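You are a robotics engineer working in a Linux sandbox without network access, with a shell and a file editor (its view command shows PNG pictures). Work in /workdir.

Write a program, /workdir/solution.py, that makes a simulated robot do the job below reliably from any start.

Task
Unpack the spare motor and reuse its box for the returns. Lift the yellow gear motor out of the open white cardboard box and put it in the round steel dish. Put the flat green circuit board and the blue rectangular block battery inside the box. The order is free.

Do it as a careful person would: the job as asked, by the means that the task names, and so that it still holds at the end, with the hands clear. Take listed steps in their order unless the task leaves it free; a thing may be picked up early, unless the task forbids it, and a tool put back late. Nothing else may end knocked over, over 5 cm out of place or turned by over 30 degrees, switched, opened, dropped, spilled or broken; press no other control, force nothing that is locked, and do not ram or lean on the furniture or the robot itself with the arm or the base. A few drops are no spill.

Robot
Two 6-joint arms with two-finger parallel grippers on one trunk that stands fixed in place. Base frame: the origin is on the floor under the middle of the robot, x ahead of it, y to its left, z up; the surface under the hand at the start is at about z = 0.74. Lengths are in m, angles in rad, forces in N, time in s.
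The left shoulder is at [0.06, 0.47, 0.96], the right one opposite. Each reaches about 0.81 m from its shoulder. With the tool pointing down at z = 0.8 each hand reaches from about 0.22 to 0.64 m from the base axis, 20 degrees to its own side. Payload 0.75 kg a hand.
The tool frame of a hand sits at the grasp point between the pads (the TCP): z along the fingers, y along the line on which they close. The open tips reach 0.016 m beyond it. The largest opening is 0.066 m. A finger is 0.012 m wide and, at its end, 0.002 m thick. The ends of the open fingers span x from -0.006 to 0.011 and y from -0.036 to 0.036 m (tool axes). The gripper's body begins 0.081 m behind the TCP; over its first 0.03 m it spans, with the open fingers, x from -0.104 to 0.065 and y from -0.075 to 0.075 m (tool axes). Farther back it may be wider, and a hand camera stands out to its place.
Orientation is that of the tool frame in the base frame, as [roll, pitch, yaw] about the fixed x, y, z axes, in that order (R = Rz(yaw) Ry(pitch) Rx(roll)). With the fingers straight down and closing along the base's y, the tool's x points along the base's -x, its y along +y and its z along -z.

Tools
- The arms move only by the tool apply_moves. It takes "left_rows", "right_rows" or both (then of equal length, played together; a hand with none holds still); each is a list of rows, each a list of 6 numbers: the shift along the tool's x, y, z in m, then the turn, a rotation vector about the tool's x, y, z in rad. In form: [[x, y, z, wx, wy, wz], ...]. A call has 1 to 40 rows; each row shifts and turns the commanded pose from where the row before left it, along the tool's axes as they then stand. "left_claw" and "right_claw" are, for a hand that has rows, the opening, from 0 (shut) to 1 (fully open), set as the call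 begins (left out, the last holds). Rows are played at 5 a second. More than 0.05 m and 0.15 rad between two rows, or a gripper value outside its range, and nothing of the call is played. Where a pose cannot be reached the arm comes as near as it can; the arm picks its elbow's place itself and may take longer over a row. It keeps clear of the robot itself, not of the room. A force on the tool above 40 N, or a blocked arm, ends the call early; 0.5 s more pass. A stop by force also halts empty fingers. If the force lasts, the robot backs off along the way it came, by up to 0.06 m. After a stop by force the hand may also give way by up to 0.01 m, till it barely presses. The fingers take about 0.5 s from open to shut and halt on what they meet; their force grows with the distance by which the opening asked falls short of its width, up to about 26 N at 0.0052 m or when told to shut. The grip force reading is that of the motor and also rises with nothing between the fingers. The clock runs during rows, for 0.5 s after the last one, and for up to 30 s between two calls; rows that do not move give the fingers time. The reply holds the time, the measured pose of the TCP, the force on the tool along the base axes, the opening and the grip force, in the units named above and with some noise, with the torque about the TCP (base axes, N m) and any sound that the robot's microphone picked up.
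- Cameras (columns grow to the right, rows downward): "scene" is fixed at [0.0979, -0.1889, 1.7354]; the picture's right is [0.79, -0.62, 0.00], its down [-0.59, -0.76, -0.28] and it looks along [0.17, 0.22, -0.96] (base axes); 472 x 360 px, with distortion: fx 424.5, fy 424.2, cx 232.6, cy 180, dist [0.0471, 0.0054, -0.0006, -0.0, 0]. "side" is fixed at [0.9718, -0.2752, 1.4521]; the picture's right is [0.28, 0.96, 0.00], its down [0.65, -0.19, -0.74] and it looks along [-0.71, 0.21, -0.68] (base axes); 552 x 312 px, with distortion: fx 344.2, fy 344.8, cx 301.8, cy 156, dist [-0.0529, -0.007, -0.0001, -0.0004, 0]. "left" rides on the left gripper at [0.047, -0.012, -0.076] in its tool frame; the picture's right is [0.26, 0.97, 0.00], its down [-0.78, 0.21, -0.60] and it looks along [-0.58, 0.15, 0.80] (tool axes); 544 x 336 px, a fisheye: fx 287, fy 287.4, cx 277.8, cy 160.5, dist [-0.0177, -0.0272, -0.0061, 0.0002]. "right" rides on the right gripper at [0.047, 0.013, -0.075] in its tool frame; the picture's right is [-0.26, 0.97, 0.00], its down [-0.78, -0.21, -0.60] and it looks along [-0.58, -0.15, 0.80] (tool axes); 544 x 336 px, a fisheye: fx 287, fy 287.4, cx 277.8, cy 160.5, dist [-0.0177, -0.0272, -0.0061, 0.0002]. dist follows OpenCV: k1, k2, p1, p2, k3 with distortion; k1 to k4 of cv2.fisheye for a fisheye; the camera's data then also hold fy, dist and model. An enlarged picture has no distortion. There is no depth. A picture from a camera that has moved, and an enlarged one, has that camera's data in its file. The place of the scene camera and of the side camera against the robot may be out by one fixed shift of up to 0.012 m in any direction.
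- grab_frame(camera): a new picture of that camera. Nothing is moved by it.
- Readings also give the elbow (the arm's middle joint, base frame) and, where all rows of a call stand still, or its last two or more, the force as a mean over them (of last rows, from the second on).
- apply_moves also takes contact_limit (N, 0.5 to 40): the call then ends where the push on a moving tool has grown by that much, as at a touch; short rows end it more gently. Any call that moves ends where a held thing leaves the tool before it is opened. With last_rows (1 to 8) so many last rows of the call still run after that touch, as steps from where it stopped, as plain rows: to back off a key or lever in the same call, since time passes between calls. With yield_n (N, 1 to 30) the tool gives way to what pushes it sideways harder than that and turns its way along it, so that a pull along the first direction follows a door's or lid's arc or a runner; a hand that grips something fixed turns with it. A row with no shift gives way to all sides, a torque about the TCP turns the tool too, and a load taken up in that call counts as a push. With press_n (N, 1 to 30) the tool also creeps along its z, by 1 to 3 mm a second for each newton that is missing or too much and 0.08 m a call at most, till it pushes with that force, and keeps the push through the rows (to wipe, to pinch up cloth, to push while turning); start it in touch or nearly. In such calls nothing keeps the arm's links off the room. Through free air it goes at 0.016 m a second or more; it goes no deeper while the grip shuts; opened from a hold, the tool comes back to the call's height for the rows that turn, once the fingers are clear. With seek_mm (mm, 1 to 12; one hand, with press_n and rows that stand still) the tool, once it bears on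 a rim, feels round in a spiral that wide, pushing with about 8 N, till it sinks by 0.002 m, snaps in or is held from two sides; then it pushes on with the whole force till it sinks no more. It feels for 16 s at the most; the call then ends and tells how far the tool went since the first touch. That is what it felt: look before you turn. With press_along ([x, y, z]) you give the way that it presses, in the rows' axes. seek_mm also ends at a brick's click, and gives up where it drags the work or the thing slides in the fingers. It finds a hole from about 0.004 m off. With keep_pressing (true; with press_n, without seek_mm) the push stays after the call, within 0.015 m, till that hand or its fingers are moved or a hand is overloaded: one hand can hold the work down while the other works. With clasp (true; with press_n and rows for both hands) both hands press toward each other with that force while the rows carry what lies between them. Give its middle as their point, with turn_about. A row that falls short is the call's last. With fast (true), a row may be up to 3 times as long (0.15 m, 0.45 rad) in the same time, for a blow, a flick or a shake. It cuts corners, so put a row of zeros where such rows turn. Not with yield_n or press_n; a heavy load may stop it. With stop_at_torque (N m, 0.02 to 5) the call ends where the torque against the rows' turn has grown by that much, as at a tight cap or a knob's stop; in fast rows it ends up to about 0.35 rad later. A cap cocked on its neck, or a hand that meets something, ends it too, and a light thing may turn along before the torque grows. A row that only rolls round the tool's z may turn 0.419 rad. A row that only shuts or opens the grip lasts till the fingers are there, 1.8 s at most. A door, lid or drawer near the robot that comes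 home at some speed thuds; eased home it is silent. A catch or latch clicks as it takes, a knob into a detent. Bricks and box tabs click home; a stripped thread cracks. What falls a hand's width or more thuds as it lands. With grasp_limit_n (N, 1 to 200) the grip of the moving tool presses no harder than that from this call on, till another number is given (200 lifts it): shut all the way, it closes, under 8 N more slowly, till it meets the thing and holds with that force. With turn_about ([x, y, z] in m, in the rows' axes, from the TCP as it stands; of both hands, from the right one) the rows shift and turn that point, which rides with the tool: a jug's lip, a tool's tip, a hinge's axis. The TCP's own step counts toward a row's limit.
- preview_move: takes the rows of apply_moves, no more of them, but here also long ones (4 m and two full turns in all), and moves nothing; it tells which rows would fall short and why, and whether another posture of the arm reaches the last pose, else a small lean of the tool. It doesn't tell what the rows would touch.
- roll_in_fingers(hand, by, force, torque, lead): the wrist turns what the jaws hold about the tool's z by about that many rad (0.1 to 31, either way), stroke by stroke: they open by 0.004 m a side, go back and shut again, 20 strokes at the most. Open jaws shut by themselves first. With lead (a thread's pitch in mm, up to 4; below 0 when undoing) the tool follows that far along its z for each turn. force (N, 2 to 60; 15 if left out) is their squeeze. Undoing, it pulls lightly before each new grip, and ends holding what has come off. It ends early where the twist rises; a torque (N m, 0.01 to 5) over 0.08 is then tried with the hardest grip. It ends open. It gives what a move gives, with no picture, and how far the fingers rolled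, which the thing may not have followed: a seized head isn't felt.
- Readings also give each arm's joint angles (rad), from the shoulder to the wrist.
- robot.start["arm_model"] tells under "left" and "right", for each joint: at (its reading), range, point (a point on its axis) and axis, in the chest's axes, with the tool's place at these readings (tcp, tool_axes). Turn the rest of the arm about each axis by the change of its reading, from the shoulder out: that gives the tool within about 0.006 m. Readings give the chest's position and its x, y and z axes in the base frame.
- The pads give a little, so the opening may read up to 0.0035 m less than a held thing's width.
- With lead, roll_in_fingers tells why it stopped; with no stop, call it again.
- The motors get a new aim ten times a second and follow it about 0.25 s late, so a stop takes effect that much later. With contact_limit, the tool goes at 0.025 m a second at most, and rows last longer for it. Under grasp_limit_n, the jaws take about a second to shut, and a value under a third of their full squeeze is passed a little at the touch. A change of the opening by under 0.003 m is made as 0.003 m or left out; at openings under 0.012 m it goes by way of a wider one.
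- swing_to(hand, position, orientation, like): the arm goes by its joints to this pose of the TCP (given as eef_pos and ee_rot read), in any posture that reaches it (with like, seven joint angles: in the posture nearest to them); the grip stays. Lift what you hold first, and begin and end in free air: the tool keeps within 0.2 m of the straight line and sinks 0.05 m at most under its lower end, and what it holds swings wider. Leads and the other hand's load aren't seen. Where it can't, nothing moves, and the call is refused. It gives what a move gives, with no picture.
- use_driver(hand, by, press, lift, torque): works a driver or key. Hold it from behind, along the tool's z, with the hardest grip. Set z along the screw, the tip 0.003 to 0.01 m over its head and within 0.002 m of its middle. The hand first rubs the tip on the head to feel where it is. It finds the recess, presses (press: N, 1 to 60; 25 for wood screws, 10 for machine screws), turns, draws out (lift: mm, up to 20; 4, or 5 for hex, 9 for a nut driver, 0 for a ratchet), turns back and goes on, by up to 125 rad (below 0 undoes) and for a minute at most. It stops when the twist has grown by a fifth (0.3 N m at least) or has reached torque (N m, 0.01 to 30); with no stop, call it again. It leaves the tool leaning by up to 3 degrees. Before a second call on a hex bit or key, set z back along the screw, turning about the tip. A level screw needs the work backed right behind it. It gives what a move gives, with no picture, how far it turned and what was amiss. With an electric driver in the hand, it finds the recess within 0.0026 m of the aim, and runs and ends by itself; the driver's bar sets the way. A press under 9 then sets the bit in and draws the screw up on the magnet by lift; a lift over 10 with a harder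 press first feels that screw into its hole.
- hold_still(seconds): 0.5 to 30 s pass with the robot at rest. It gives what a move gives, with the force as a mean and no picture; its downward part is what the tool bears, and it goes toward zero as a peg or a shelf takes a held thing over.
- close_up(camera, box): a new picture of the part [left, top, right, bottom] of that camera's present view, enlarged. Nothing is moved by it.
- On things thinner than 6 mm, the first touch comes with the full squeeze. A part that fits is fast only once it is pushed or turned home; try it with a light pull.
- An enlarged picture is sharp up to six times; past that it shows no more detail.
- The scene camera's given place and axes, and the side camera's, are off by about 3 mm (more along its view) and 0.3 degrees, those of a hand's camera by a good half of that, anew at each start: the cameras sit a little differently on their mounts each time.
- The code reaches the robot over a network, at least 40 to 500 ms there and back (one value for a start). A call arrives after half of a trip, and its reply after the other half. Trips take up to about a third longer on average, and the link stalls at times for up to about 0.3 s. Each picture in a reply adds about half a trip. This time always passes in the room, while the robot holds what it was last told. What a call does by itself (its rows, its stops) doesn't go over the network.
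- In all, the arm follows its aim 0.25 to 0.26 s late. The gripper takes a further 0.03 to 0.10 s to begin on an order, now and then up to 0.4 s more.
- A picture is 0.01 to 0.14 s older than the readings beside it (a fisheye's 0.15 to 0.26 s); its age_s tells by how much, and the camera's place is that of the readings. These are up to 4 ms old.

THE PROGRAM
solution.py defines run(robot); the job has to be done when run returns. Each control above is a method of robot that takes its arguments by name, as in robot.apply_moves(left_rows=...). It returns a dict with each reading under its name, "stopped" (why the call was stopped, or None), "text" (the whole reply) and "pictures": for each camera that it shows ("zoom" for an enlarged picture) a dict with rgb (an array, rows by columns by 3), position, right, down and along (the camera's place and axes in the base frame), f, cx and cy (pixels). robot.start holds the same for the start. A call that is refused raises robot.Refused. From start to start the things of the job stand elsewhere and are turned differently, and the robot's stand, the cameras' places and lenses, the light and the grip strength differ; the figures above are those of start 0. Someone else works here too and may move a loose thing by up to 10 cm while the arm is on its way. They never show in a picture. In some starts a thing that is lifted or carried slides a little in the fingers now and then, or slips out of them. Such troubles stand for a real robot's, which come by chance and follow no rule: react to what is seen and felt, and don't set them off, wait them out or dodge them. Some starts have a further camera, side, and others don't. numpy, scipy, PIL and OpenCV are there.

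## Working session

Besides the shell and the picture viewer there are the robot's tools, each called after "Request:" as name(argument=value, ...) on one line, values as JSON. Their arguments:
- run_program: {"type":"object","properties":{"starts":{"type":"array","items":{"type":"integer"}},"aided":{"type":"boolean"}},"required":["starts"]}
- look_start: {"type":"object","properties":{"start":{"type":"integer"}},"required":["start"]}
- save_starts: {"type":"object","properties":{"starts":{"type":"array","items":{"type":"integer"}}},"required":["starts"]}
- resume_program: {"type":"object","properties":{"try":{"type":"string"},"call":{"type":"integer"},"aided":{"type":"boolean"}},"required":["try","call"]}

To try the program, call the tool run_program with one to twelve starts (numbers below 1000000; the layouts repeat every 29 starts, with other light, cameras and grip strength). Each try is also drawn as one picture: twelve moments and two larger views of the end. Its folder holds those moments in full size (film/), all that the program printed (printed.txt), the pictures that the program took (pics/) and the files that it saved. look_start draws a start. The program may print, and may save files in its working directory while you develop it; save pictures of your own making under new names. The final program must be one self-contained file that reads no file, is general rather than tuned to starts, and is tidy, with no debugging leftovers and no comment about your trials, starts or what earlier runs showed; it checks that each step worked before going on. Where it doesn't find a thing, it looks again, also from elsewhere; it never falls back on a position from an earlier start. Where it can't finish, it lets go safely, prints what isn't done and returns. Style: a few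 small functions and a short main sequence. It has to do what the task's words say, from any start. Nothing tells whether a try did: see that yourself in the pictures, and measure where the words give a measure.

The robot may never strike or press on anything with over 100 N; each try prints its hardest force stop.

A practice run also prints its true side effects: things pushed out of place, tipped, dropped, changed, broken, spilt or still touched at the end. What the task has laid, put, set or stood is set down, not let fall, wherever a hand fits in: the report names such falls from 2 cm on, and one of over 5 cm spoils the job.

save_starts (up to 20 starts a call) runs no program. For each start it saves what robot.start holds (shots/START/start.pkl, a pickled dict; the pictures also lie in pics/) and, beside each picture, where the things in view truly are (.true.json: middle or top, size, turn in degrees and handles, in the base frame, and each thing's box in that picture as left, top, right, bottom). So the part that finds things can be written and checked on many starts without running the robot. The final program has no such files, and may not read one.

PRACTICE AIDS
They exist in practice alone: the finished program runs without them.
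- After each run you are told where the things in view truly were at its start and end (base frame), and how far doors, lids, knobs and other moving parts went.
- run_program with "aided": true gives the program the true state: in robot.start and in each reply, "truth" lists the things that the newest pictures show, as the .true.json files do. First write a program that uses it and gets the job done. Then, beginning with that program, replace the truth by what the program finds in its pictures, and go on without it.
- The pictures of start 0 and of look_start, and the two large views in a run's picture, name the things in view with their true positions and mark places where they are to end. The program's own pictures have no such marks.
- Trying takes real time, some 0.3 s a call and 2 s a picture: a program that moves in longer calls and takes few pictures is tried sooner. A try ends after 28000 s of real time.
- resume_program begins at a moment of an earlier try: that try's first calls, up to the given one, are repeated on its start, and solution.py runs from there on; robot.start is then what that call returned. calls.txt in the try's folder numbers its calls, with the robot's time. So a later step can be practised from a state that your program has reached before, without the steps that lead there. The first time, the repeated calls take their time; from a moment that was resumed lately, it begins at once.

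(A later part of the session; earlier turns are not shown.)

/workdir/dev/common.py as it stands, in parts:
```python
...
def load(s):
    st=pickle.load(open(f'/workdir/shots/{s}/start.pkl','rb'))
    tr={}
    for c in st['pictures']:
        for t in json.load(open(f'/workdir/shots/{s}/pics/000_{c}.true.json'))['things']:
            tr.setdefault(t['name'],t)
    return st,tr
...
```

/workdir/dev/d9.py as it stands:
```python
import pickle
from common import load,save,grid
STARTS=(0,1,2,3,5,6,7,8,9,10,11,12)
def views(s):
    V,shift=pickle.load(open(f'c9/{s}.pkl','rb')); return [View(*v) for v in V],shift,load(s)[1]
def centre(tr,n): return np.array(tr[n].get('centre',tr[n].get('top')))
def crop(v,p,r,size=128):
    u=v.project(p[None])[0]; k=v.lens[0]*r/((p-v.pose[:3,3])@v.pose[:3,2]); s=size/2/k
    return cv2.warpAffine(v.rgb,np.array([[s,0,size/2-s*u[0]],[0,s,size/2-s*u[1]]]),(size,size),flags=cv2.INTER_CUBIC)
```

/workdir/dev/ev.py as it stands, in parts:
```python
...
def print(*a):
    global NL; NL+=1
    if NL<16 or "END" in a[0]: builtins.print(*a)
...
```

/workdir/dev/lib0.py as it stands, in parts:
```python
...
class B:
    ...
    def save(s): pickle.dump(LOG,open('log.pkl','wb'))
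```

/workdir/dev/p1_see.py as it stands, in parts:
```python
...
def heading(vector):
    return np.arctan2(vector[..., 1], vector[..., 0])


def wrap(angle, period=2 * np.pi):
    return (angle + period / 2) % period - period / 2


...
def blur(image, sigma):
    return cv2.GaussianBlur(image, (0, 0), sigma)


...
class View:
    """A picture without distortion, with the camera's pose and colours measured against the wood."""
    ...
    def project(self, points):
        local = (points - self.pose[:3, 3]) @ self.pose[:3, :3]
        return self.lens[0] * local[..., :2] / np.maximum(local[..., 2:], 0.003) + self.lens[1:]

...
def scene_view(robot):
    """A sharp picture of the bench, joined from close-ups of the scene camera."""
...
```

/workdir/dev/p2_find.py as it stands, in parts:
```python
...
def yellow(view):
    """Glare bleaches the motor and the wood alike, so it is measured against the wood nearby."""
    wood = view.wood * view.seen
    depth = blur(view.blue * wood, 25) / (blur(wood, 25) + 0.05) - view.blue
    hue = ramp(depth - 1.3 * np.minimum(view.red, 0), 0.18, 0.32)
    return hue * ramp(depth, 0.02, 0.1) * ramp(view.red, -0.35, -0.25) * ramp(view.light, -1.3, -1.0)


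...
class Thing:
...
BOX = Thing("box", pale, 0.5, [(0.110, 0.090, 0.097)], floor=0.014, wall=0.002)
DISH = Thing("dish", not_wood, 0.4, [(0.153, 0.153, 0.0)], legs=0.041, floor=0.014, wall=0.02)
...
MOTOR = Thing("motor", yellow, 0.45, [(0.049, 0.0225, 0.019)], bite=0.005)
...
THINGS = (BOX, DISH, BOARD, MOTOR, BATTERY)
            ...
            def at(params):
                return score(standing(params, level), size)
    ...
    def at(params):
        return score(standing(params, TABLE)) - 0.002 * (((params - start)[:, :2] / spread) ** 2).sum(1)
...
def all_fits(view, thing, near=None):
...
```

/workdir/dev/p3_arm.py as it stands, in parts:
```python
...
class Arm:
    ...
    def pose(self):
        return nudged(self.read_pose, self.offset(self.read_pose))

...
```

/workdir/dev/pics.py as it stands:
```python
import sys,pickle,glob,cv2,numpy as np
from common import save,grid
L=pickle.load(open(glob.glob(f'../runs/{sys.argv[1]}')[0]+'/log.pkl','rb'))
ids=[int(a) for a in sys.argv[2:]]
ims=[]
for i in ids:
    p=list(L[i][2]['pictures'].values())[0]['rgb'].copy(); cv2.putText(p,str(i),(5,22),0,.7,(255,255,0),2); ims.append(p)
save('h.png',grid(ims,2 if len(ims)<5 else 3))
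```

```bash
cd /workdir/dev; head -12 ../runs/021_start24/dbg.txt | cut -c1-170; python3 - <<'E'
import pickle
L=pickle.load(open('../runs/021_start22/log.pkl','rb'))
for i in range(101,107):
    n,k,o=L[i]; print(i,round(k.get('left_claw',-1)*.066,4),o['left_grip_width'],o['left_finger_force'],o['left_eef_pos'][2],[t['centre'] for t in o['truth'] if t['name'] in('blinker kit board','spares box')])
exec(open('p1_see.py').read())
L=pickle.load(open('../runs/021_start24/log.pkl','rb'))
class R:
    start=L[0][2]; it=iter([o for n,k,o in L if n=='close_up'])
    def close_up(s,**k): return next(s.it)
v=scene_view(R()); import PIL.Image as I
def crop(p):
    u,w=v.project(np.array(p)).astype(int); return v.rgb[max(w-110,0):w+110,max(u-110,0):u+110]
a=[cv2.resize(crop(p),(440,440),interpolation=cv2.INTER_CUBIC) for p in([.274,-.102,.78],[.6,.015,.755])]
I.fromarray(np.hstack(a)).save('h.png')
E
```

```text
      1 left to [0.25 0.47 1.08] miss [ 3.5  2.5 -2.  -1.  -0.   0.3] [9.7, -1.5, 5.6] 0.0659 0.372
      2 right to [ 0.25 -0.47  1.08] miss [ 1.9  0.  -0.3  0.4 -0.2  0. ] [11.1, 1.5, 7.6] 0.0659 0.372
   locate box [((0.45), [0.262, -0.113], None), ((0.39), [0.715, 0.178], None), ((0.37), [0.728, 0.029], None)]
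   locate dish [((0.65), [0.352, 0.111], None), ((0.3), [0.735, 0.186], None), ((0.29), [0.632, -0.647], None)]
   locate circuit board [((0.96), [0.605, -0.181], None), ((0.28), [0.61, -0.056], None)]
      err circuit board [-0.3 -7.8] 0 true [0.605, -0.173, 0.746] 175.0 0
   locate motor [((0.42), [0.266, -0.1], None), ((0.27), [0.576, 0.018], None)]
   inside motor 0.0
   locate battery [((0.91), [0.315, -0.382], None), ((0.6), [0.311, -0.385], None), ((0.41), [0.313, -0.386], None)]
      err battery [ -3.3 -10. ] 4 true [0.318, -0.372, 0.764] -49.0 0
      14 left to [0.3  0.3  0.95] miss [-6.9  3.8 -0.1  0.3  0.1 -0.3] [-10.5, 8.5, -2.1] 0.0659 0.35
   look 15 left True [ 3.2 -1.6  2.4  3.  -1.7 -3.5]
101 -0.066 0.0487 32.6 0.7686 [[0.294, 0.183, 0.752], [0.294, 0.186, 0.788]]
102 0.0525 0.0519 0.0 0.7669 [[0.294, 0.183, 0.756], [0.294, 0.185, 0.789]]
103 0.046 0.0477 7.6 0.7663 [[0.292, 0.184, 0.755], [0.294, 0.185, 0.788]]
104 0.0525 0.0519 0.2 0.7663 [[0.292, 0.184, 0.756], [0.294, 0.185, 0.789]]
105 -0.066 0.0521 0.0 0.7664 [[0.292, 0.183, 0.756], [0.294, 0.184, 0.789]]
106 -0.066 0.0521 0.1 0.7908 [[0.291, 0.185, 0.781], [0.292, 0.185, 0.813]]
```

View /workdir/dev/h.png

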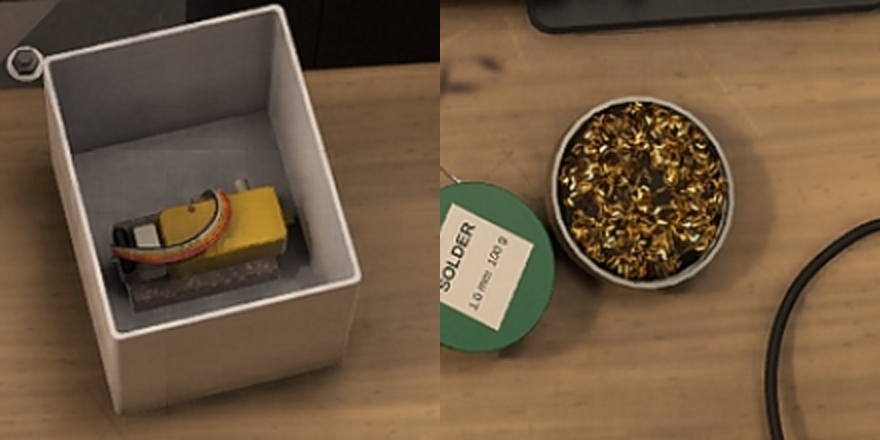

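```bash
cd /workdir/dev; for s in 21 23; do echo == $s; grep -B5 TROUBLE ../runs/021_start$s/dbg.txt | grep -v "  call" | cut -c1-135; done; for s in 19 21 23 25; do python3 ev.py 021_start$s | grep -v END| cut -c1-200; done
```

```text
== 21
      75 right to [ 0.44  -0.007  0.781] miss [ 2.5  1.1  6.1  0.5 -0.5 -0.4] [-13.5, -19.2, 7.9] 0.0654 0.56
      76 right to [ 0.444 -0.008  0.771] miss [ 0.2 -1.8 -1.4 -0.3 -0.1  0.2] [-12.3, -17.8, 8.3] 0.0655 0.562
      77 right to [ 0.447 -0.008  0.76 ] miss [-0.3  0.8  0.2 -0.   0.1 -0. ] [-16.2, -22.5, 10.2] 0.0659 0.564
      78 right to [ 0.448 -0.008  0.756] miss [-1.5  1.   4.1 -0.   0.1 -0. ] [-18.8, -24.8, 15.4] 0.066 0.565
TROUBLE 79 stopped in row 1 (right hand): the force on the tool passed its limit at 40 N (the readings are from after the stop); the co
--
ways circuit board [((2.9), 'right', 0), ((5.0), 'right', 0), ((5.0), 'right', 52), ((7.6), 'left', 0), ((10.8), 'left', -49), ((12.8),
      93 right to [ 0.435 -0.011  0.904] miss [ 4.4 -2.6  0.7 -1.  -0.8 -0.6] [-16.0, -21.4, -3.0] 0.066 0.574
   look 94 right True [-0.   0.3  1.   0.   0.   0.1]
   locate circuit board [((0.36), [0.463, -0.003], None)]
TROUBLE 94 the circuit board doesn't show where it was
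== 23
      79 right to [ 0.621 -0.291  0.791] miss [ 1.5  0.5  0.6  0.2 -0.  -0.3] [-25.0, -6.6, 3.3] 0.066 0.554
      80 right to [ 0.623 -0.289  0.781] miss [-1.2 -0.8  1.4  0.2  0.2 -0.3] [-23.1, -7.6, 7.7] 0.066 0.556
      81 right to [ 0.625 -0.286  0.771] miss [ 5.1 -0.3 10.5  0.2 -1.4  0.1] [-17.7, -6.2, 10.6] 0.066 0.558
      82 right to [ 0.625 -0.286  0.771] miss [ 6.4  0.1 10.2  0.1 -1.6  0.3] [-23.5, -6.8, 16.5] 0.066 0.558
      83 right to [ 0.625 -0.286  0.771] miss [ 6.2 -0.  10.3  0.  -1.6  0.3] [-6.4, -4.5, 18.5] 0.066 0.558
TROUBLE 83 something is in the hand's way
--
      109 right to [ 0.618 -0.294  0.773] miss [ 4.5  0.3 13.6  0.2 -1.1 -0.3] [-10.2, -3.3, 5.5] 0.066 0.575
      110 right to [ 0.618 -0.294  0.773] miss [ 4.1 -0.1  7.6  0.1 -1.   0.1] [-10.1, -3.1, 8.7] 0.066 0.575
      111 right to [ 0.618 -0.294  0.773] miss [ 4.9  0.2  6.7  0.3 -1.7  0.1] [20.6, 6.0, 12.1] 0.066 0.575
      112 right to [ 0.62  -0.293  0.759] miss [ 4.6 -0.4 20.6  0.4 -1.6 -0.3] [-22.4, -7.5, 21.5] 0.066 0.577
TROUBLE 113 stopped in row 2 (right hand): the force on the tool passed its limit at 40 N (the readings are from after the stop); the c
--
      146 right to [ 0.222 -0.135  0.914] miss [ 1.4 -4.9  2.2 -0.8 -1.9 -0.1] [-2.4, -8.4, -4.9] 0.0489 0.414
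   look 147 right True [-0.2  0.5  1.2 -0.1 -0.1  0. ]
   rim box 0.53 [ 2.2  3.3 -0.5]
      elsewhere 0.5
      err box [-4.6  0.1] 0 true [0.312, -0.067, 0.788] 62.0 0
TROUBLE 147 the box doesn't show where it was
--
ways battery [((0.4), 'right', 0), ((0.6), 'right', 0)]
      185 right to [ 0.369 -0.214  0.903] miss [-2.6  3.4  7.   0.8  0.4 -0.3] [11.3, 11.5, -0.7] 0.066 0.44
   look 186 right True [-1.5 -0.6  0.   0.1  0.  -0. ]
   locate battery [((0.43), [0.366, -0.207], None), ((0.25), [0.366, -0.197], None), ((0.16), [0.364, -0.2], None)]
TROUBLE 186 the battery doesn't show where it was
021_start19 185
  hold motor@41 w26.2 f22 rel[  3. -10.   1.]: 47:[ -9. -11.   0.] t3 end 64 32s 
  moved board calls 80 81 by 4mm 0deg to [0.555, -0.012, 0.746] 0 hand 22>21mm
  moved board calls 81 82 by 5mm -38deg to [0.554, -0.017, 0.746] 0 hand 21>25mm
  moved board calls 83 84 by 4mm 0deg to [0.55, -0.021, 0.746] 0 hand 26>27mm
  hold board@102 w49.0 f22 rel[ 8. -5.  9.]: 109:[ 9. -2. 11.] t23 122:[ 6. -5. 12.] t23 end 124 31s 
  hold board@125 w49.8 f13 rel[ 5. -4. 16.]: end 126 2s 
  moved board calls 127 128 by 18mm 0deg to [0.265, -0.053, 0.758] 10 hand 18>40mm
  moved box calls 127 128 by 19mm 0deg to [0.26, -0.054, 0.791] 3 hand 18>11mm
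  moved board calls 128 129 by 6mm 0deg to [0.27, -0.051, 0.756] 8 hand 43>69mm
  moved box calls 128 129 by 5mm 0deg to [0.264, -0.052, 0.788] 0 hand 28>42mm
  hold batt@146 w16.7 f22 rel[ 5. -1.  5.]: 172:[ 4. -4.  4.] t1 end 177 40s 
  moved batt calls 179 180 by 7mm -3deg to [0.282, -0.063, 0.782] 8 hand 31>60mm
021_start21 187
  hold motor@38 w26.8 f33 rel[-1. -0.  6.]: end 60 29s 
  hold board@113 w48.8 f34 rel[ 3. -0. 11.]: end 135 28s 
  hold board@136 w49.1 f17 rel[ 3.  0. 14.]: end 137 1s 
  hold batt@158 w16.4 f33 rel[3. 0. 1.]: end 179 25s 
  moved batt calls 181 182 by 32mm 1deg to [0.293, -0.183, 0.76] 123 hand 27>59mm
021_start23 238
  hold motor@44 w27.0 f28 rel[-0. -3.  5.]: end 66 27s 
  hold board@139 w48.9 f28 rel[ 2. -4.  8.]: 146:[11. -0. 13.] t13 148:[ 7.  5. 12.] t19 160:[11. -1. 12.] t16 166:[ 8.  1. 12.] t16 end 175 38s 
  hold board@176 w49.1 f17 rel[ 9.  1. 18.]: end 177 1s 
  hold batt@210 w16.4 f28 rel[3. 0. 6.]: 216:[9. 1. 6.] t1 226:[6. 2. 7.] t1 end 230 23s 
  moved board calls 232 233 by 8mm -2deg to [0.305, -0.076, 0.753] 4 hand 58>92mm
  moved batt calls 232 233 by 34mm -4deg to [0.323, -0.042, 0.758] 114 hand 30>63mm
021_start25 200
  hold motor@43 w21.4 f25 rel[-6.  1.  4.]: end 48 7s SLIP
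  moved box calls 78 79 by 10mm 0deg to [0.274, 0.132, 0.788] 0 hand 30>40mm
  hold motor@77 w24.6 f25 rel[ 13.   3. -11.]: 84:[ 19.  -0. -12.] t60 95:[ 18.   3. -10.] t58 end 99 35s 
  hold board@115 w48.8 f26 rel[ 1.  3. 13.]: 122:[ 6. -1. 16.] t27 124:[ 7. -3. 20.] t38 135:[ 7. -2. 19.] t31 148:[ 3. -2. 17.] t13 end 150 50s 
  hold batt@170 w16.4 f25 rel[3. 1. 5.]: 180:[4. 1. 9.] t17 end 192 32s 
  moved board calls 191 192 by 15mm 2deg to [0.269, 0.117, 0.753] 4 hand 41>41mm
  moved box calls 191 192 by 15mm 1deg to [0.269, 0.117, 0.788] 0 hand 6>6mm
  moved batt calls 193 194 by 15mm -2deg to [0.275, 0.147, 0.774] 63 hand 18>36mm
  moved board calls 194 195 by 8mm -1deg to [0.267, 0.11, 0.753] 4 hand 65>100mm
  moved batt calls 194 195 by 15mm 2deg to [0.276, 0.146, 0.759] 115 hand 46>84mm
```

```bash
cd /workdir/dev; grep -n "look" ../runs/021_start23/dbg.txt | awk '{printf "%s ", $3}'; echo; python3 pics.py 021_start21 94 && cp h.png h1.png; python3 pics.py 021_start23 77 106 186 147; python3 - <<'E'
from PIL import Image
a=Image.open('h1.png'); b=Image.open('h.png')
c=Image.new('RGB',(max(a.width,b.width),a.height+b.height)); c.paste(a,(0,0)); c.paste(b,(0,a.height)); c.save('h.png')
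E
```

```text
15 17 19 21 24 26 28 31 33 51 72 75 77 102 104 131 133 147 161 184 186 200 202 217 236 Traceback (most recent call last):
  File "/workdir/dev/pics.py", line 7, in <module>
    p=list(L[i][2]['pictures'].values())[0]['rgb'].copy(); cv2.putText(p,str(i),(5,22),0,.7,(255,255,0),2); ims.append(p)
      ~~~~~~~~~~~~~~~~~~~~~~~~~~~~~~~~~~^^^
IndexError: list index out of range
```

```bash
cd /workdir/dev; python3 pics.py 021_start23 77 104 186 147; python3 - <<'E'
from PIL import Image
a=Image.open('h1.png'); b=Image.open('h.png')
c=Image.new('RGB',(max(a.width,b.width),a.height+b.height)); c.paste(a,(0,0)); c.paste(b,(0,a.height)); c.save('h.png')
E
sed -n '/look 72/,/look 133/p' ../runs/021_start23/dbg.txt | grep -E "ways|grasp|err circ" | cut -c1-170
```

```text
ways circuit board [((2.0), 'right', 0), ((3.5), 'right', 0), ((5.4), 'right', -39)]
      err circuit board [-1.8 -2.2] 0 true [0.631, -0.277, 0.746] 57.0 0
  grasp 0.9 [-0.003  0.     0.016]
      err circuit board [-1.9 -2. ] 0 true [0.631, -0.277, 0.746] 57.0 0
  grasp 0.9 [-0.003  0.     0.016]
      err circuit board [-1.5 -2.1] 0 true [0.631, -0.277, 0.746] 57.0 0
ways circuit board [((3.9), 'right', 0), ((5.1), 'right', 0), ((5.5), 'right', -38)]
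      err circuit board [-1.6 -2.3] 0 true [0.631, -0.277, 0.746] 57.0 0
  grasp 3.5 [-0.0173  0.0006  0.0151]
      err circuit board [-1.6 -2.1] 0 true [0.631, -0.277, 0.746] 57.0 0
  grasp 3.6 [-0.0166  0.0006  0.0151]
      err circuit board [-1.5 -2.1] 0 true [0.631, -0.277, 0.746] 57.0 0
ways circuit board [((5.1), 'right', 0), ((5.5), 'right', -38), ((7.0), 'right', 0)]
      err circuit board [-1.8 -2.1] 0 true [0.631, -0.277, 0.746] 57.0 0
  grasp 0.9 [-0.0031  0.      0.016 ]
```

View /workdir/dev/h.png

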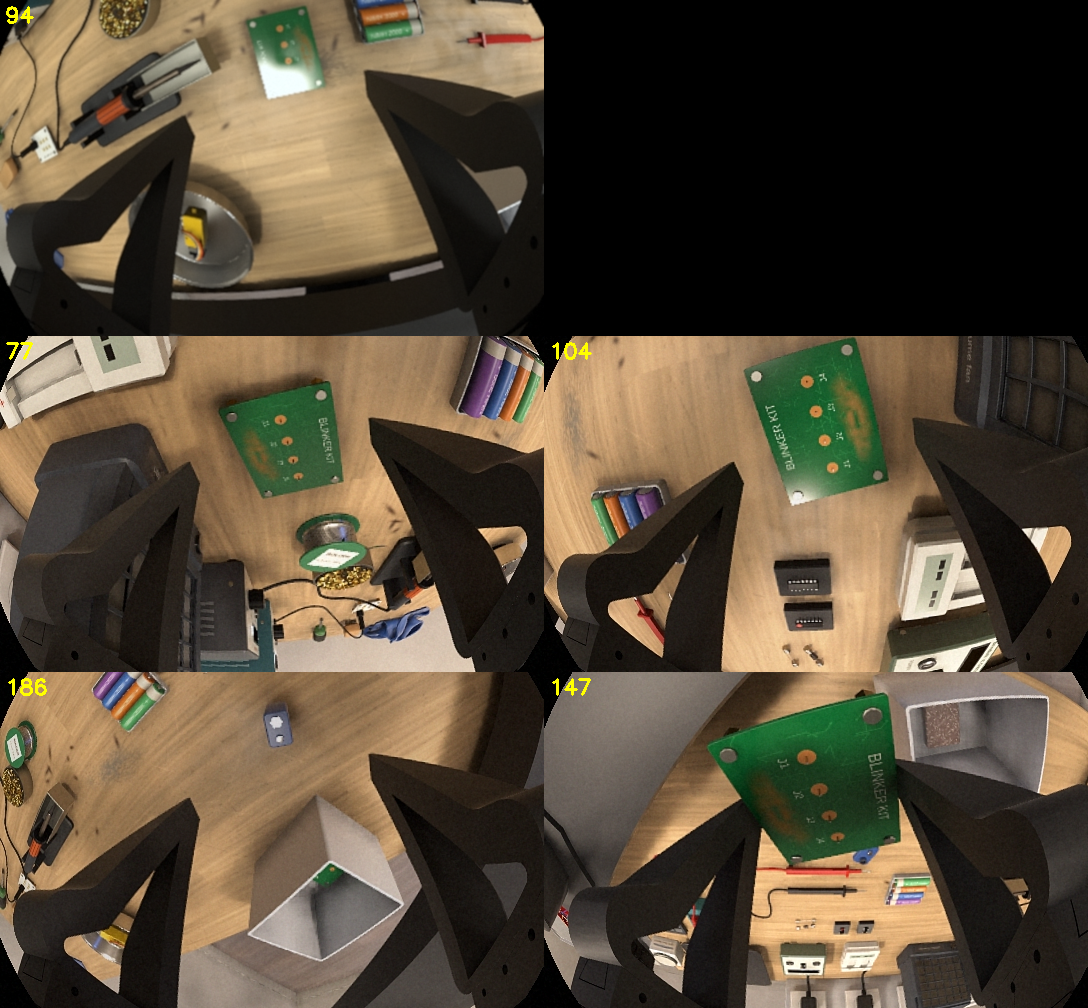

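```bash
cd /workdir/dev
cat ds.py t5.py; grep -h -A1 "   rim" ../runs/021_*/dbg.txt | grep -v '^--' | awk '/rim/{n=substr($2,1,1);v=$3} /elsewhere/{if(v-$2<0.09) printf "%s %s>%s | ", n,v,$2}'; echo; python3 - <<'E'
import pickle
L=pickle.load(open('../runs/021_start23/log.pkl','rb')); seen={}
for n,k,o in L:
    for t in o.get('truth',[]):
        if t.get('size') and t['size'][2]>0.045: seen[t['name']]=(t.get('centre'),t['size'])
for k,v in seen.items(): print(k,v)
E
```

```text
"""replays runs and stores the cases of locate / follow_rim / shows_inside with the truth -> ds/<run>.pkl"""
import sys,pickle,os,numpy as np
def build(run):
    d='/workdir/runs/'+run; src=open(d+'/solution.py').read(); L=pickle.load(open(d+'/log.pkl','rb'))
    os.makedirs('/tmp/rp/'+run,exist_ok=True); os.chdir('/tmp/rp/'+run)
    G={'__name__':'sol'}; exec(src,G)
    class Fake:
        start=L[0][2]; Refused=RuntimeError; i=0
        def __getattr__(s,n):
            def f(**k):
                Fake.i+=1; assert L[Fake.i][0]==n,(Fake.i,n); return L[Fake.i][2]
            return f
    V={}; C=[]; depth=[0]
    def hook(name):
        if name not in G: return
        old=G[name]
        def new(view,thing,*a):
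            if Fake.i not in V: V[Fake.i]=(view.rgb,view.seen>.5,view.lens,view.pose.copy())
            tr={}
            for n,k,o in L[:Fake.i+1]:
                for t in o.get('truth') or []: tr[t['name']]=t
            if not depth[0]: C.append(dict(fn=name if name!='follow' else 'follow_rim' if thing.name in('box','dish') else 'locate',i=Fake.i,thing=thing.name,args=[thing.pose[:3,3].copy()] if name=='follow' else [getattr(x,'name',x) for x in a],state={t.name:(None if t.pose is None else t.pose.copy(),t.size) for t in G['THINGS']},truth={k:tr.get(v) for k,v in G['_NAMES'].items()}))
            depth[0]+=1
            try: return old(view,thing,*a)
            finally: depth[0]-=1
        G[name]=new
    for n in('follow_rim','follow','locate','shows_inside'): hook(n)
    try: G['_run'](G['_Rec'](Fake()))
    except Exception as e: print(run,'ended',repr(e))
    pickle.dump((V,C),open('/workdir/dev/ds/%s.pkl'%run,'wb')); print(run,len(V),len(C))
for r in sys.argv[1:]: build(r)
"""regression on stored cases: t5.py rim|<thing> [run prefixes]"""
import sys,pickle,glob
exec(open('p1_see.py').read()+open('p2_find.py').read()+open('d9.py').read())
def dbg(*a): pass
def compare(t): pass
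if 'PATCH' in __import__('os').environ: exec(open(__import__('os').environ['PATCH']).read())
BY={t.name:t for t in THINGS}; rng=np.random.default_rng(1)
def restore(c):
    for t in THINGS: t.pose,t.size=c['state'][t.name]
what=sys.argv[1]
for f in sorted(g for p in (sys.argv[2:] or ['']) for g in glob.glob('ds/%s*.pkl'%p)):
    V,C=pickle.load(open(f,'rb')); out=[]; sh=None; seen=set()
    for c in C:
        if sh is None and c['state']['box'][0] is not None: sh=c['state']['box'][0][:2,3]-c['truth']['box']['centre'][:2]
        v=V[c['i']]; scene=v[0].shape[1]!=680; t=c['truth'][c['thing']]
        key=(c['fn'],c['thing'],tuple((v[3][:3,3]/.01).round()),tuple(np.round(t['centre'],2)) if t else 0)
        if key in seen or t is None: continue
        seen.add(key); restore(c); th=BY[c['thing']]
        if what=='rim' and c['fn']=='follow_rim':
            view=View(*v); P=th.pose; sc,Q=fit_rim(view,th,P,(0,0),.0025); neg=[]
            for j in range(5):
                an=rng.uniform(0,7); r=rng.uniform(.02,.08); neg.append(fit_rim(view,th,nudged(P,np.r_[r*np.cos(an),r*np.sin(an),0,0,0,rng.normal()*.1]),(0,),.0025)[0])
            out.append('%d%s %.2f/%.2f(%.0f,%.0f)'%(c['i'],th.name[0],sc,max(neg),np.linalg.norm(Q[:2,3]-t['centre'][:2]-sh)*1e3,0 if th is DISH else np.degrees(wrap(heading(Q[:3,0])-np.radians(t['yaw']),np.pi))))
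        elif c['fn']=='locate' and what in c['thing']:
            F=sorted(all_fits(View(*v),th,*c['args']),key=lambda f:-f[0]); ce=np.array(t['centre'][:2])+(0 if sh is None else sh); far=.02+.008*(th is MOTOR)
            good=[x for x in F if np.linalg.norm(x[1][:2,3]-ce)<far]; bad=max([x[0] for x in F if np.linalg.norm(x[1][:2,3]-ce)>=far]+[0])
            if not good:
                if scene or c['args'] or bad>.8*th.least: out.append('%d%s --/%.2f'%(c['i'],'S'*scene,bad))
                continue
            p=good[0][1]; yaw=np.radians(t['yaw']+90*(th is MOTOR))
            if th is MOTOR: ce=ce+.01*np.array([np.cos(yaw),np.sin(yaw)])*np.sign((p[:2,3]-ce)@[np.cos(yaw),np.sin(yaw)])
            out.append('%d%s %.2f/%.2f(%.0f,%.0f)'%(c['i'],'S'*scene,good[0][0],bad,np.linalg.norm(p[:2,3]-ce)*1e3,np.degrees(wrap(heading(p[:3,0])-yaw,np.pi))))
    print(f[3:-4],' '.join(out))
d 0.48>0.44 | d 0.35>0.32 | d 0.33>0.28 | d 0.47>0.4 | d 0.48>0.43 | b 0.44>0.58 | d 0.26>0.21 | d 0.51>0.45 | b 0.53>0.5 | b 0.4>0.46 | Traceback (most recent call last):
  File "<stdin>", line 5, in <module>
IndexError: list index out of range
```

```bash
cd /workdir/dev; nproc; ls ../runs | grep -E '^02[01]_' | xargs -P 4 -n 3 python3 ds.py 2>&1 | tr '\n' ';'; echo; python3 - <<'E'
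import pickle
L=pickle.load(open('../runs/021_start23/log.pkl','rb')); seen={}
for n,k,o in L:
    for t in o.get('truth',[]):
        if t.get('size') and len(t['size'])>2 and t['size'][2]>0.045 and 'centre' in t: seen[t['name']]=(t.get('centre'),t['size'])
for k,v in seen.items(): print(k,v)
E
```

```text
2
020_start16 16 22;020_start3 16 22;020_start5 13 19;020_start1 16 22;020_start10 13 19;020_start11 16 22;Looking again: the box doesn't show where it was.;020_start9 15 22;021_start15 13 19;Looking again: the dish doesn't show where it was.;021_start17 18 25;020_start6 13 19;Looking again: the dish doesn't show where it was.;Looking again: the circuit board doesn't show where it was.;020_start7 18 27;Looking again: the circuit board lies otherwise than it did.;020_start8 18 24;021_start28 19 25;021_start18 16 22;Looking again: the box doesn't show where it was.;021_start19 18 25;021_start20 13 19;Looking again: the motor can't be grasped from here.;Looking again: the motor lies otherwise than it did.;Looking again: the motor can't be grasped from here.;Looking again: the motor lies otherwise than it did.;Looking again: the motor lies otherwise than it did.;Looking again: the motor lies otherwise than it did.;Looking again: the motor can't be grasped from here.;Looking again: the motor lies otherwise than it did.;Looking again: the motor can't be grasped from here.;Looking again: the motor can't be grasped from here.;Looking again: the motor lies otherwise than it did.;Looking again: the motor can't be grasped from here.;Looking again: stopped in row 2 (right hand): the held thing left the tool; the commanded pose is now the measured one.;Looking again: stopped in row 2 (right hand): the force on the tool passed its limit at 40 N (the readings are from after the stop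); the commanded pose is now the measured one.;Looking again: stopped in row 1 (right hand): the force on the tool passed its limit at 40 N (the readings are from after the stop); the commanded pose is now the measured one.;Not done: the motor isn't in the dish.;021_start24 41 66;Looking again: the motor slipped out of the fingers.;Looking again: the box doesn't show where it was.;021_start25 18 29;021_start27 13 19;Looking again: stopped in row 1 (right hand): the force on the tool passed its limit at 40 N (the readings are from after the stop); the commanded pose is now the measured one.;Looking again: the circuit board doesn't show where it was.;021_start21 18 28;Looking again: the battery doesn't show where it was.;Looking again: the box can't be found.;Looking again: the box can't be found.;Looking again: the box can't be found.;Looking again: the box can't be found.;Looking again: the box can't be found.;Looking again: the box can't be found.;Looking again: the box can't be found.;Looking again: the box can't be found.;Looking again: the box can't be found.;Looking again: the box can't be found.;Looking again: the box can't be found.;Not done: the battery isn't in the box.;021_start22 106 136;Looking again: something is in the hand's way.;Looking again: stopped in row 2 (right hand): the force on the tool passed its limit at 40 N (the readings are from after the stop); the commanded pose is now the measured one.;Looking again: the box doesn't show where it was.;Looking again: the battery doesn't show where it was.;021_start23 23 36;
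spares box ([0.31, -0.068, 0.788], [0.11, 0.09, 0.097])
block battery ([0.323, -0.042, 0.758], [0.026, 0.018, 0.048])
new carbon filter ([0.271, -0.599, 0.745], [0.12, 0.01, 0.114])
iron stand ([0.655, -0.059, 0.763], [0.186, 0.06, 0.046])
clogged carbon filter ([0.74, -0.285, 0.829], [0.12, 0.01, 0.114])
fume fan ([0.757, -0.307, 0.816], [0.13, 0.076, 0.152])
```

```bash
cd /workdir/dev; cat > t9.py <<'E'
"""compact regression: t9.py <thing> [prefixes]; prints the weak cases and percentiles"""
import sys,pickle,glob,os
exec(open('p1_see.py').read()+open('p2_find.py').read()+open('d9.py').read())
def dbg(*a): pass
def compare(t): pass
if 'PATCH' in os.environ: exec(open(os.environ['PATCH']).read())
BY={t.name:t for t in THINGS}; what=sys.argv[1]; G=[]; Bd=[]; E=[]; out=[]
for f in sorted(g for p in (sys.argv[2:] or ['']) for g in glob.glob('ds/%s*.pkl'%p)):
    V,C=pickle.load(open(f,'rb')); sh=None; seen=set(); n=0
    for c in C:
        if sh is None and c['state']['box'][0] is not None: sh=c['state']['box'][0][:2,3]-c['truth']['box']['centre'][:2]
    if np.linalg.norm(sh)>.015: sh=np.zeros(2)
    for c in C:
        v=V[c['i']]; scene=v[0].shape[1]!=680; t=c['truth'][c['thing']]
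        if t is None or c['fn']!='locate' or what not in c['thing']: continue
        key=(tuple((v[3][:3,3]/.02).round()),tuple(np.round(t['centre'],2)))
        if key in seen or n>7 or t['centre'][2]>.8: continue
        seen.add(key); n+=1; th=BY[c['thing']]
        for x in THINGS: x.pose,x.size=c['state'][x.name]
        F=sorted(all_fits(View(*v),th,*c['args']),key=lambda f:-f[0]); ce=np.array(t['centre'][:2])+sh; far=.02+.008*(th is MOTOR)
        good=[x for x in F if np.linalg.norm(x[1][:2,3]-ce)<far]; bad=max([x[0] for x in F if np.linalg.norm(x[1][:2,3]-ce)>=far+.02]+[0]); Bd.append(bad)
        need=scene or (c['args'] and np.linalg.norm(c['args'][0][:2]-ce)<.03); g=good[0][0] if good else 0; e=a=0
        if good:
            p=good[0][1]; yaw=np.radians(t['yaw']+90*(th is MOTOR))
            if th is MOTOR: ce=ce+.01*np.array([np.cos(yaw),np.sin(yaw)])*np.sign((p[:2,3]-ce)@[np.cos(yaw),np.sin(yaw)])
            e=np.linalg.norm(p[:2,3]-ce)*1e3; a=0 if th is DISH else abs(np.degrees(wrap(heading(p[:3,0])-yaw,np.pi)))
        if need: G.append(g); E.append((e,a))
        if need and g<th.least+.04 or bad>th.least-.05 or g>th.least and (e>7 or a>9): out.append('%s:%d%s %.2f/%.2f(%.0f,%.0f)'%(f[3:-4].replace('_start','s'),c['i'],'S'*scene,g,bad,e,a))
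print(' | '.join(out)); print(what,len(G),'true p5,25,50',np.percentile(G,[5,25,50]).round(2),'false p50,90,max',np.percentile(Bd,[50,90,100]).round(2),'err p50,90',np.percentile(E,[50,90],axis=0).round(1).tolist())
E
(python3 t9.py motor > /tmp/o1; python3 t9.py box > /tmp/o4; python3 t9.py dish >/tmp/o5) & (python3 t9.py board > /tmp/o2; python3 t9.py battery > /tmp/o3); wait; cat /tmp/o[1-5]
```

```text
011s2:25 0.86/0.00(10,2) | 013s2:24 0.89/0.00(9,1) | 013s4:29 0.77/0.00(9,1) | 016s12:83 0.45/0.00(5,2) | 020s8:29 0.86/0.00(7,1) | 021s18:26 0.85/0.00(8,0) | 021s24:13S 0.42/0.27(3,1) | 021s24:17 0.00/0.52(0,0) | 021s24:31 0.00/0.64(0,0) | 021s24:34 0.00/0.44(0,0) | 021s24:37 0.00/0.61(0,0) | 021s24:40 0.00/0.46(0,0) | 021s24:42 0.00/0.51(0,0) | 021s25:60S 0.82/0.27(11,14)
motor 124 true p5,25,50 [0.71 0.87 0.95] false p50,90,max [0.   0.38 0.64] err p50,90 [[3.6, 1.2], [5.6, 2.7]]
011s1:162S 0.00/0.31(0,0) | 011s2:80 0.67/0.37(19,1) | 011s9:130 0.47/0.43(16,88) | 013s12:158 0.90/0.52(4,0) | 016s12:139 0.90/0.51(4,1) | 016s26:192 0.00/0.00(0,0) | 020s8:72 0.59/0.00(18,5) | 020s9:72 0.47/0.43(16,89) | 020s9:74 0.42/0.00(16,88) | 021s21:94 0.36/0.00(15,87) | 021s24:114S 0.42/0.28(10,0)
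board 180 true p5,25,50 [0.71 0.85 0.88] false p50,90,max [0.21 0.43 0.52] err p50,90 [[1.8, 0.3], [3.4, 1.1]]
011s2:9S 0.93/0.67(1,0) | 013s2:9S 0.93/0.67(1,0) | 016s12:199 0.79/0.00(3,23) | 021s22:114 0.00/0.00(0,0) | 021s23:186 0.43/0.00(1,1) | 021s24:212S 0.00/0.29(0,0) | 021s24:220 0.00/0.60(0,0)
battery 111 true p5,25,50 [0.8  0.87 0.9 ] false p50,90,max [0.   0.41 0.67] err p50,90 [[1.6, 1.6], [3.1, 3.8]]
016s14:12S 0.75/0.47(0,0) | 020s6:9S 0.81/0.45(0,0) | 021s24:114S 0.44/0.41(13,1)
box 42 true p5,25,50 [0.73 0.81 0.86] false p50,90,max [0.28 0.41 0.47] err p50,90 [[0.0, 0.3], [0.3, 0.5]]
013s12:40S 0.67/0.28(8,0)
dish 36 true p5,25,50 [0.52 0.6  0.63] false p50,90,max [0.23 0.29 0.32] err p50,90 [[3.5, 0.0], [6.1, 0.0]]
```

```bash
cd /workdir/dev; grep -A3 -E "look 7[24] " ../runs/020_start9/dbg.txt | cut -c1-140; cat > show.py <<'E'
"""show.py thing run:i ... -> h.png : crop and colour mask around the truth"""
import sys,pickle,os,PIL.Image as I
exec(open('p1_see.py').read()+open('p2_find.py').read())
if 'PATCH' in os.environ: exec(open(os.environ['PATCH']).read())
th=next(t for t in THINGS if sys.argv[1] in t.name); cols=[]
for a in sys.argv[2:]:
    r,i,*at=a.split(':'); V,C=pickle.load(open('ds/%s.pkl'%r.replace('s','_start'),'rb')); c=next(c for c in C if c['i']==int(i)); v=View(*V[int(i)])
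    p=np.array(eval(at[0]) if at else c['truth'][th.name]['centre']); u,w=v.project(p); h=int(v.lens[0]*(.06+.04*(th is BOX))/np.linalg.norm(p-v.pose[:3,3]))
    def crop(im): return cv2.warpAffine(im,np.array([[110/h,0,110-u*110/h],[0,110/h,110-w*110/h]]),(220,220))
    cols.append(np.vstack([crop(v.rgb),np.repeat(crop((th.colour(v)*v.seen*255).astype(np.uint8))[...,None],3,2)]))
I.fromarray(np.hstack(cols)).save('h.png')
E
python3 show.py board 020s9:72 020s9:74 011s2:80 020s8:72 021s21:94 016s26:192
```

```text
   look 72 right True [ 0.2 -2.5  1.2 -0.1 -0.  -0.1]
   locate circuit board [((0.55), [0.627, -0.296], None), ((0.43), [0.681, -0.175], None)]
      err circuit board [-2.  -1.1] 1 true [0.629, -0.295, 0.746] -52.0 0
  grasp 2.2 [0.0079 0.0007 0.0152]
--
   look 74 right True [ 0.4  0.3 -0.2 -0.   0.   0.1]
   locate circuit board [((0.74), [0.627, -0.296], None)]
      err circuit board [-1.8 -0.9] 0 true [0.629, -0.295, 0.746] -52.0 0
  grasp 2.3 [0.0082 0.0008 0.0153]
```

View /workdir/dev/h.png

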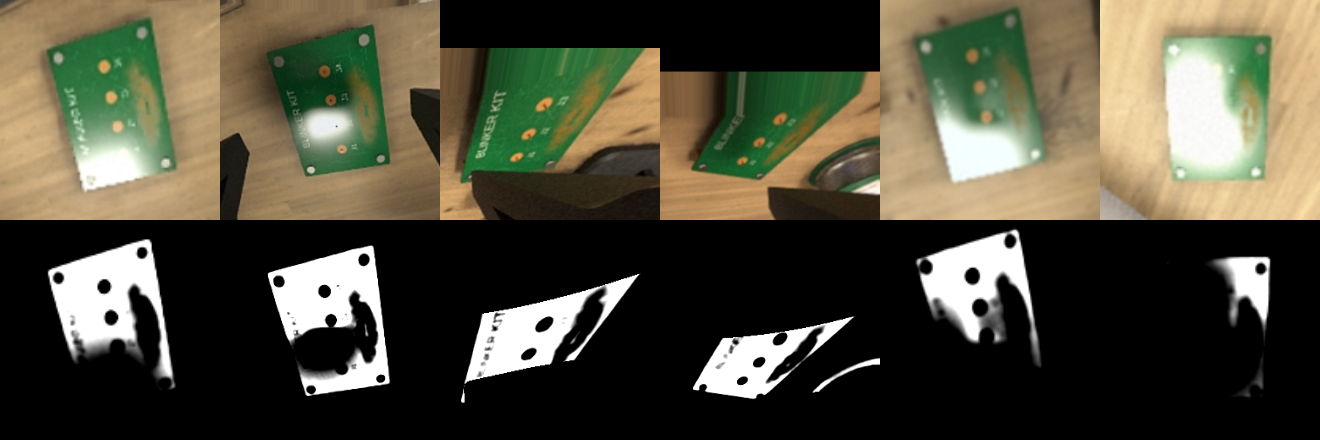

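```bash
cd /workdir/dev; W='[.598,.012,.76]'; python3 show.py motor 021s24:17:$W 021s24:31:$W 021s24:34:$W 016s12:83 021s24:13 021s25:60; cp h.png h1.png; python3 show.py box 021s24:13 016s14:12 020s6:9;  python3 - <<'E'
from PIL import Image
a=Image.open('h1.png'); b=Image.open('h.png')
c=Image.new('RGB',(max(a.width,b.width),a.height+b.height)); c.paste(a,(0,0)); c.paste(b,(0,a.height)); c.save('h.png')
E
```

```text
(no output)
```

View /workdir/dev/h.png

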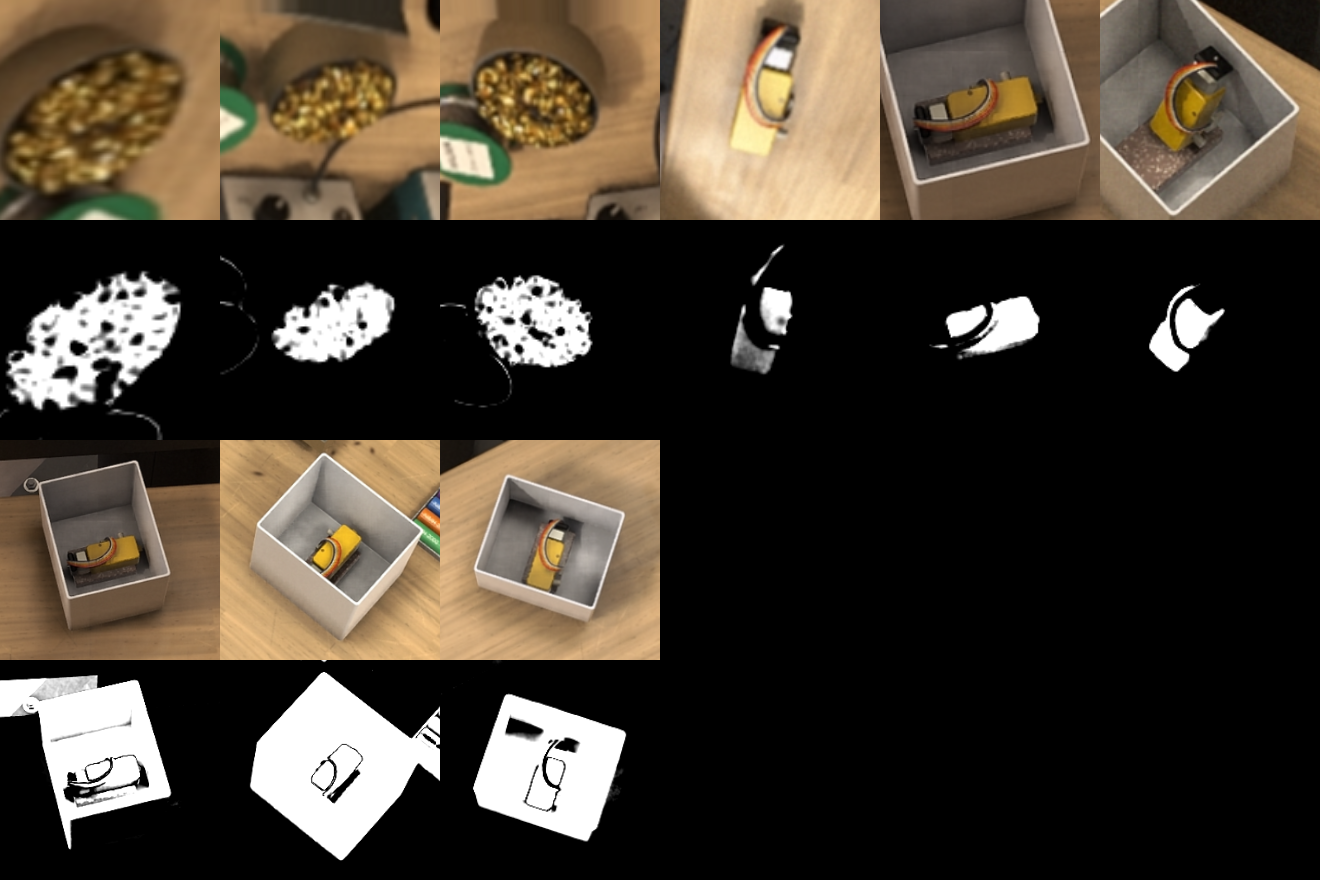

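```bash
cd /workdir/dev; cat > /tmp/tr.py <<'E'
import sys,pickle,glob
exec(open('p1_see.py').read()+open('p2_find.py').read())
T=[];W=[]
for f in sorted(glob.glob('ds/*.pkl')):
    V,C=pickle.load(open(f,'rb')); n=0
    for c in C:
        t=c['truth']['motor']
        if c['thing']!='motor' or t is None or c['fn']!='locate' or n>4: continue
        n+=1; v=View(*V[c['i']]); m=yellow(v)*v.seen; core=cv2.erode(m,np.ones((3,3)))
        fine=abs(v.light-blur(v.light,1.5)); rough=blur(fine*core,8)/(blur(core,8)+.01)
        k,lab,st,ce=cv2.connectedComponentsWithStats((blur(m,3)>.5).astype(np.uint8)); p=v.project(np.array(t['centre']))
        for j in range(1,k):
            if st[j,4]<250: continue
            r=np.average(rough[lab==j],weights=m[lab==j]); d=np.linalg.norm(ce[j]-p)/v.lens[0]*np.linalg.norm(t['centre']-v.pose[:3,3])
            (T if d<.035 else W).append((r,st[j,4],v.rgb.shape[1]!=680))
for n,x in(('motor',T),('other',W)):
    x=np.array(x)
    for s in(0,1): print(n,'scene' if s else 'hand',(x[:,2]==s).sum(),np.percentile(x[x[:,2]==s,0],[0,5,25,50,75,95,100]).round(3))
E
python3 /tmp/tr.py
```

```text
motor hand 156 [0.013 0.018 0.025 0.031 0.04  0.047 0.054]
motor scene 63 [0.022 0.03  0.033 0.036 0.043 0.048 0.053]
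other hand 33 [0.03  0.039 0.068 0.08  0.092 0.114 0.129]
other scene 112 [0.012 0.014 0.028 0.058 0.116 0.128 0.289]
```

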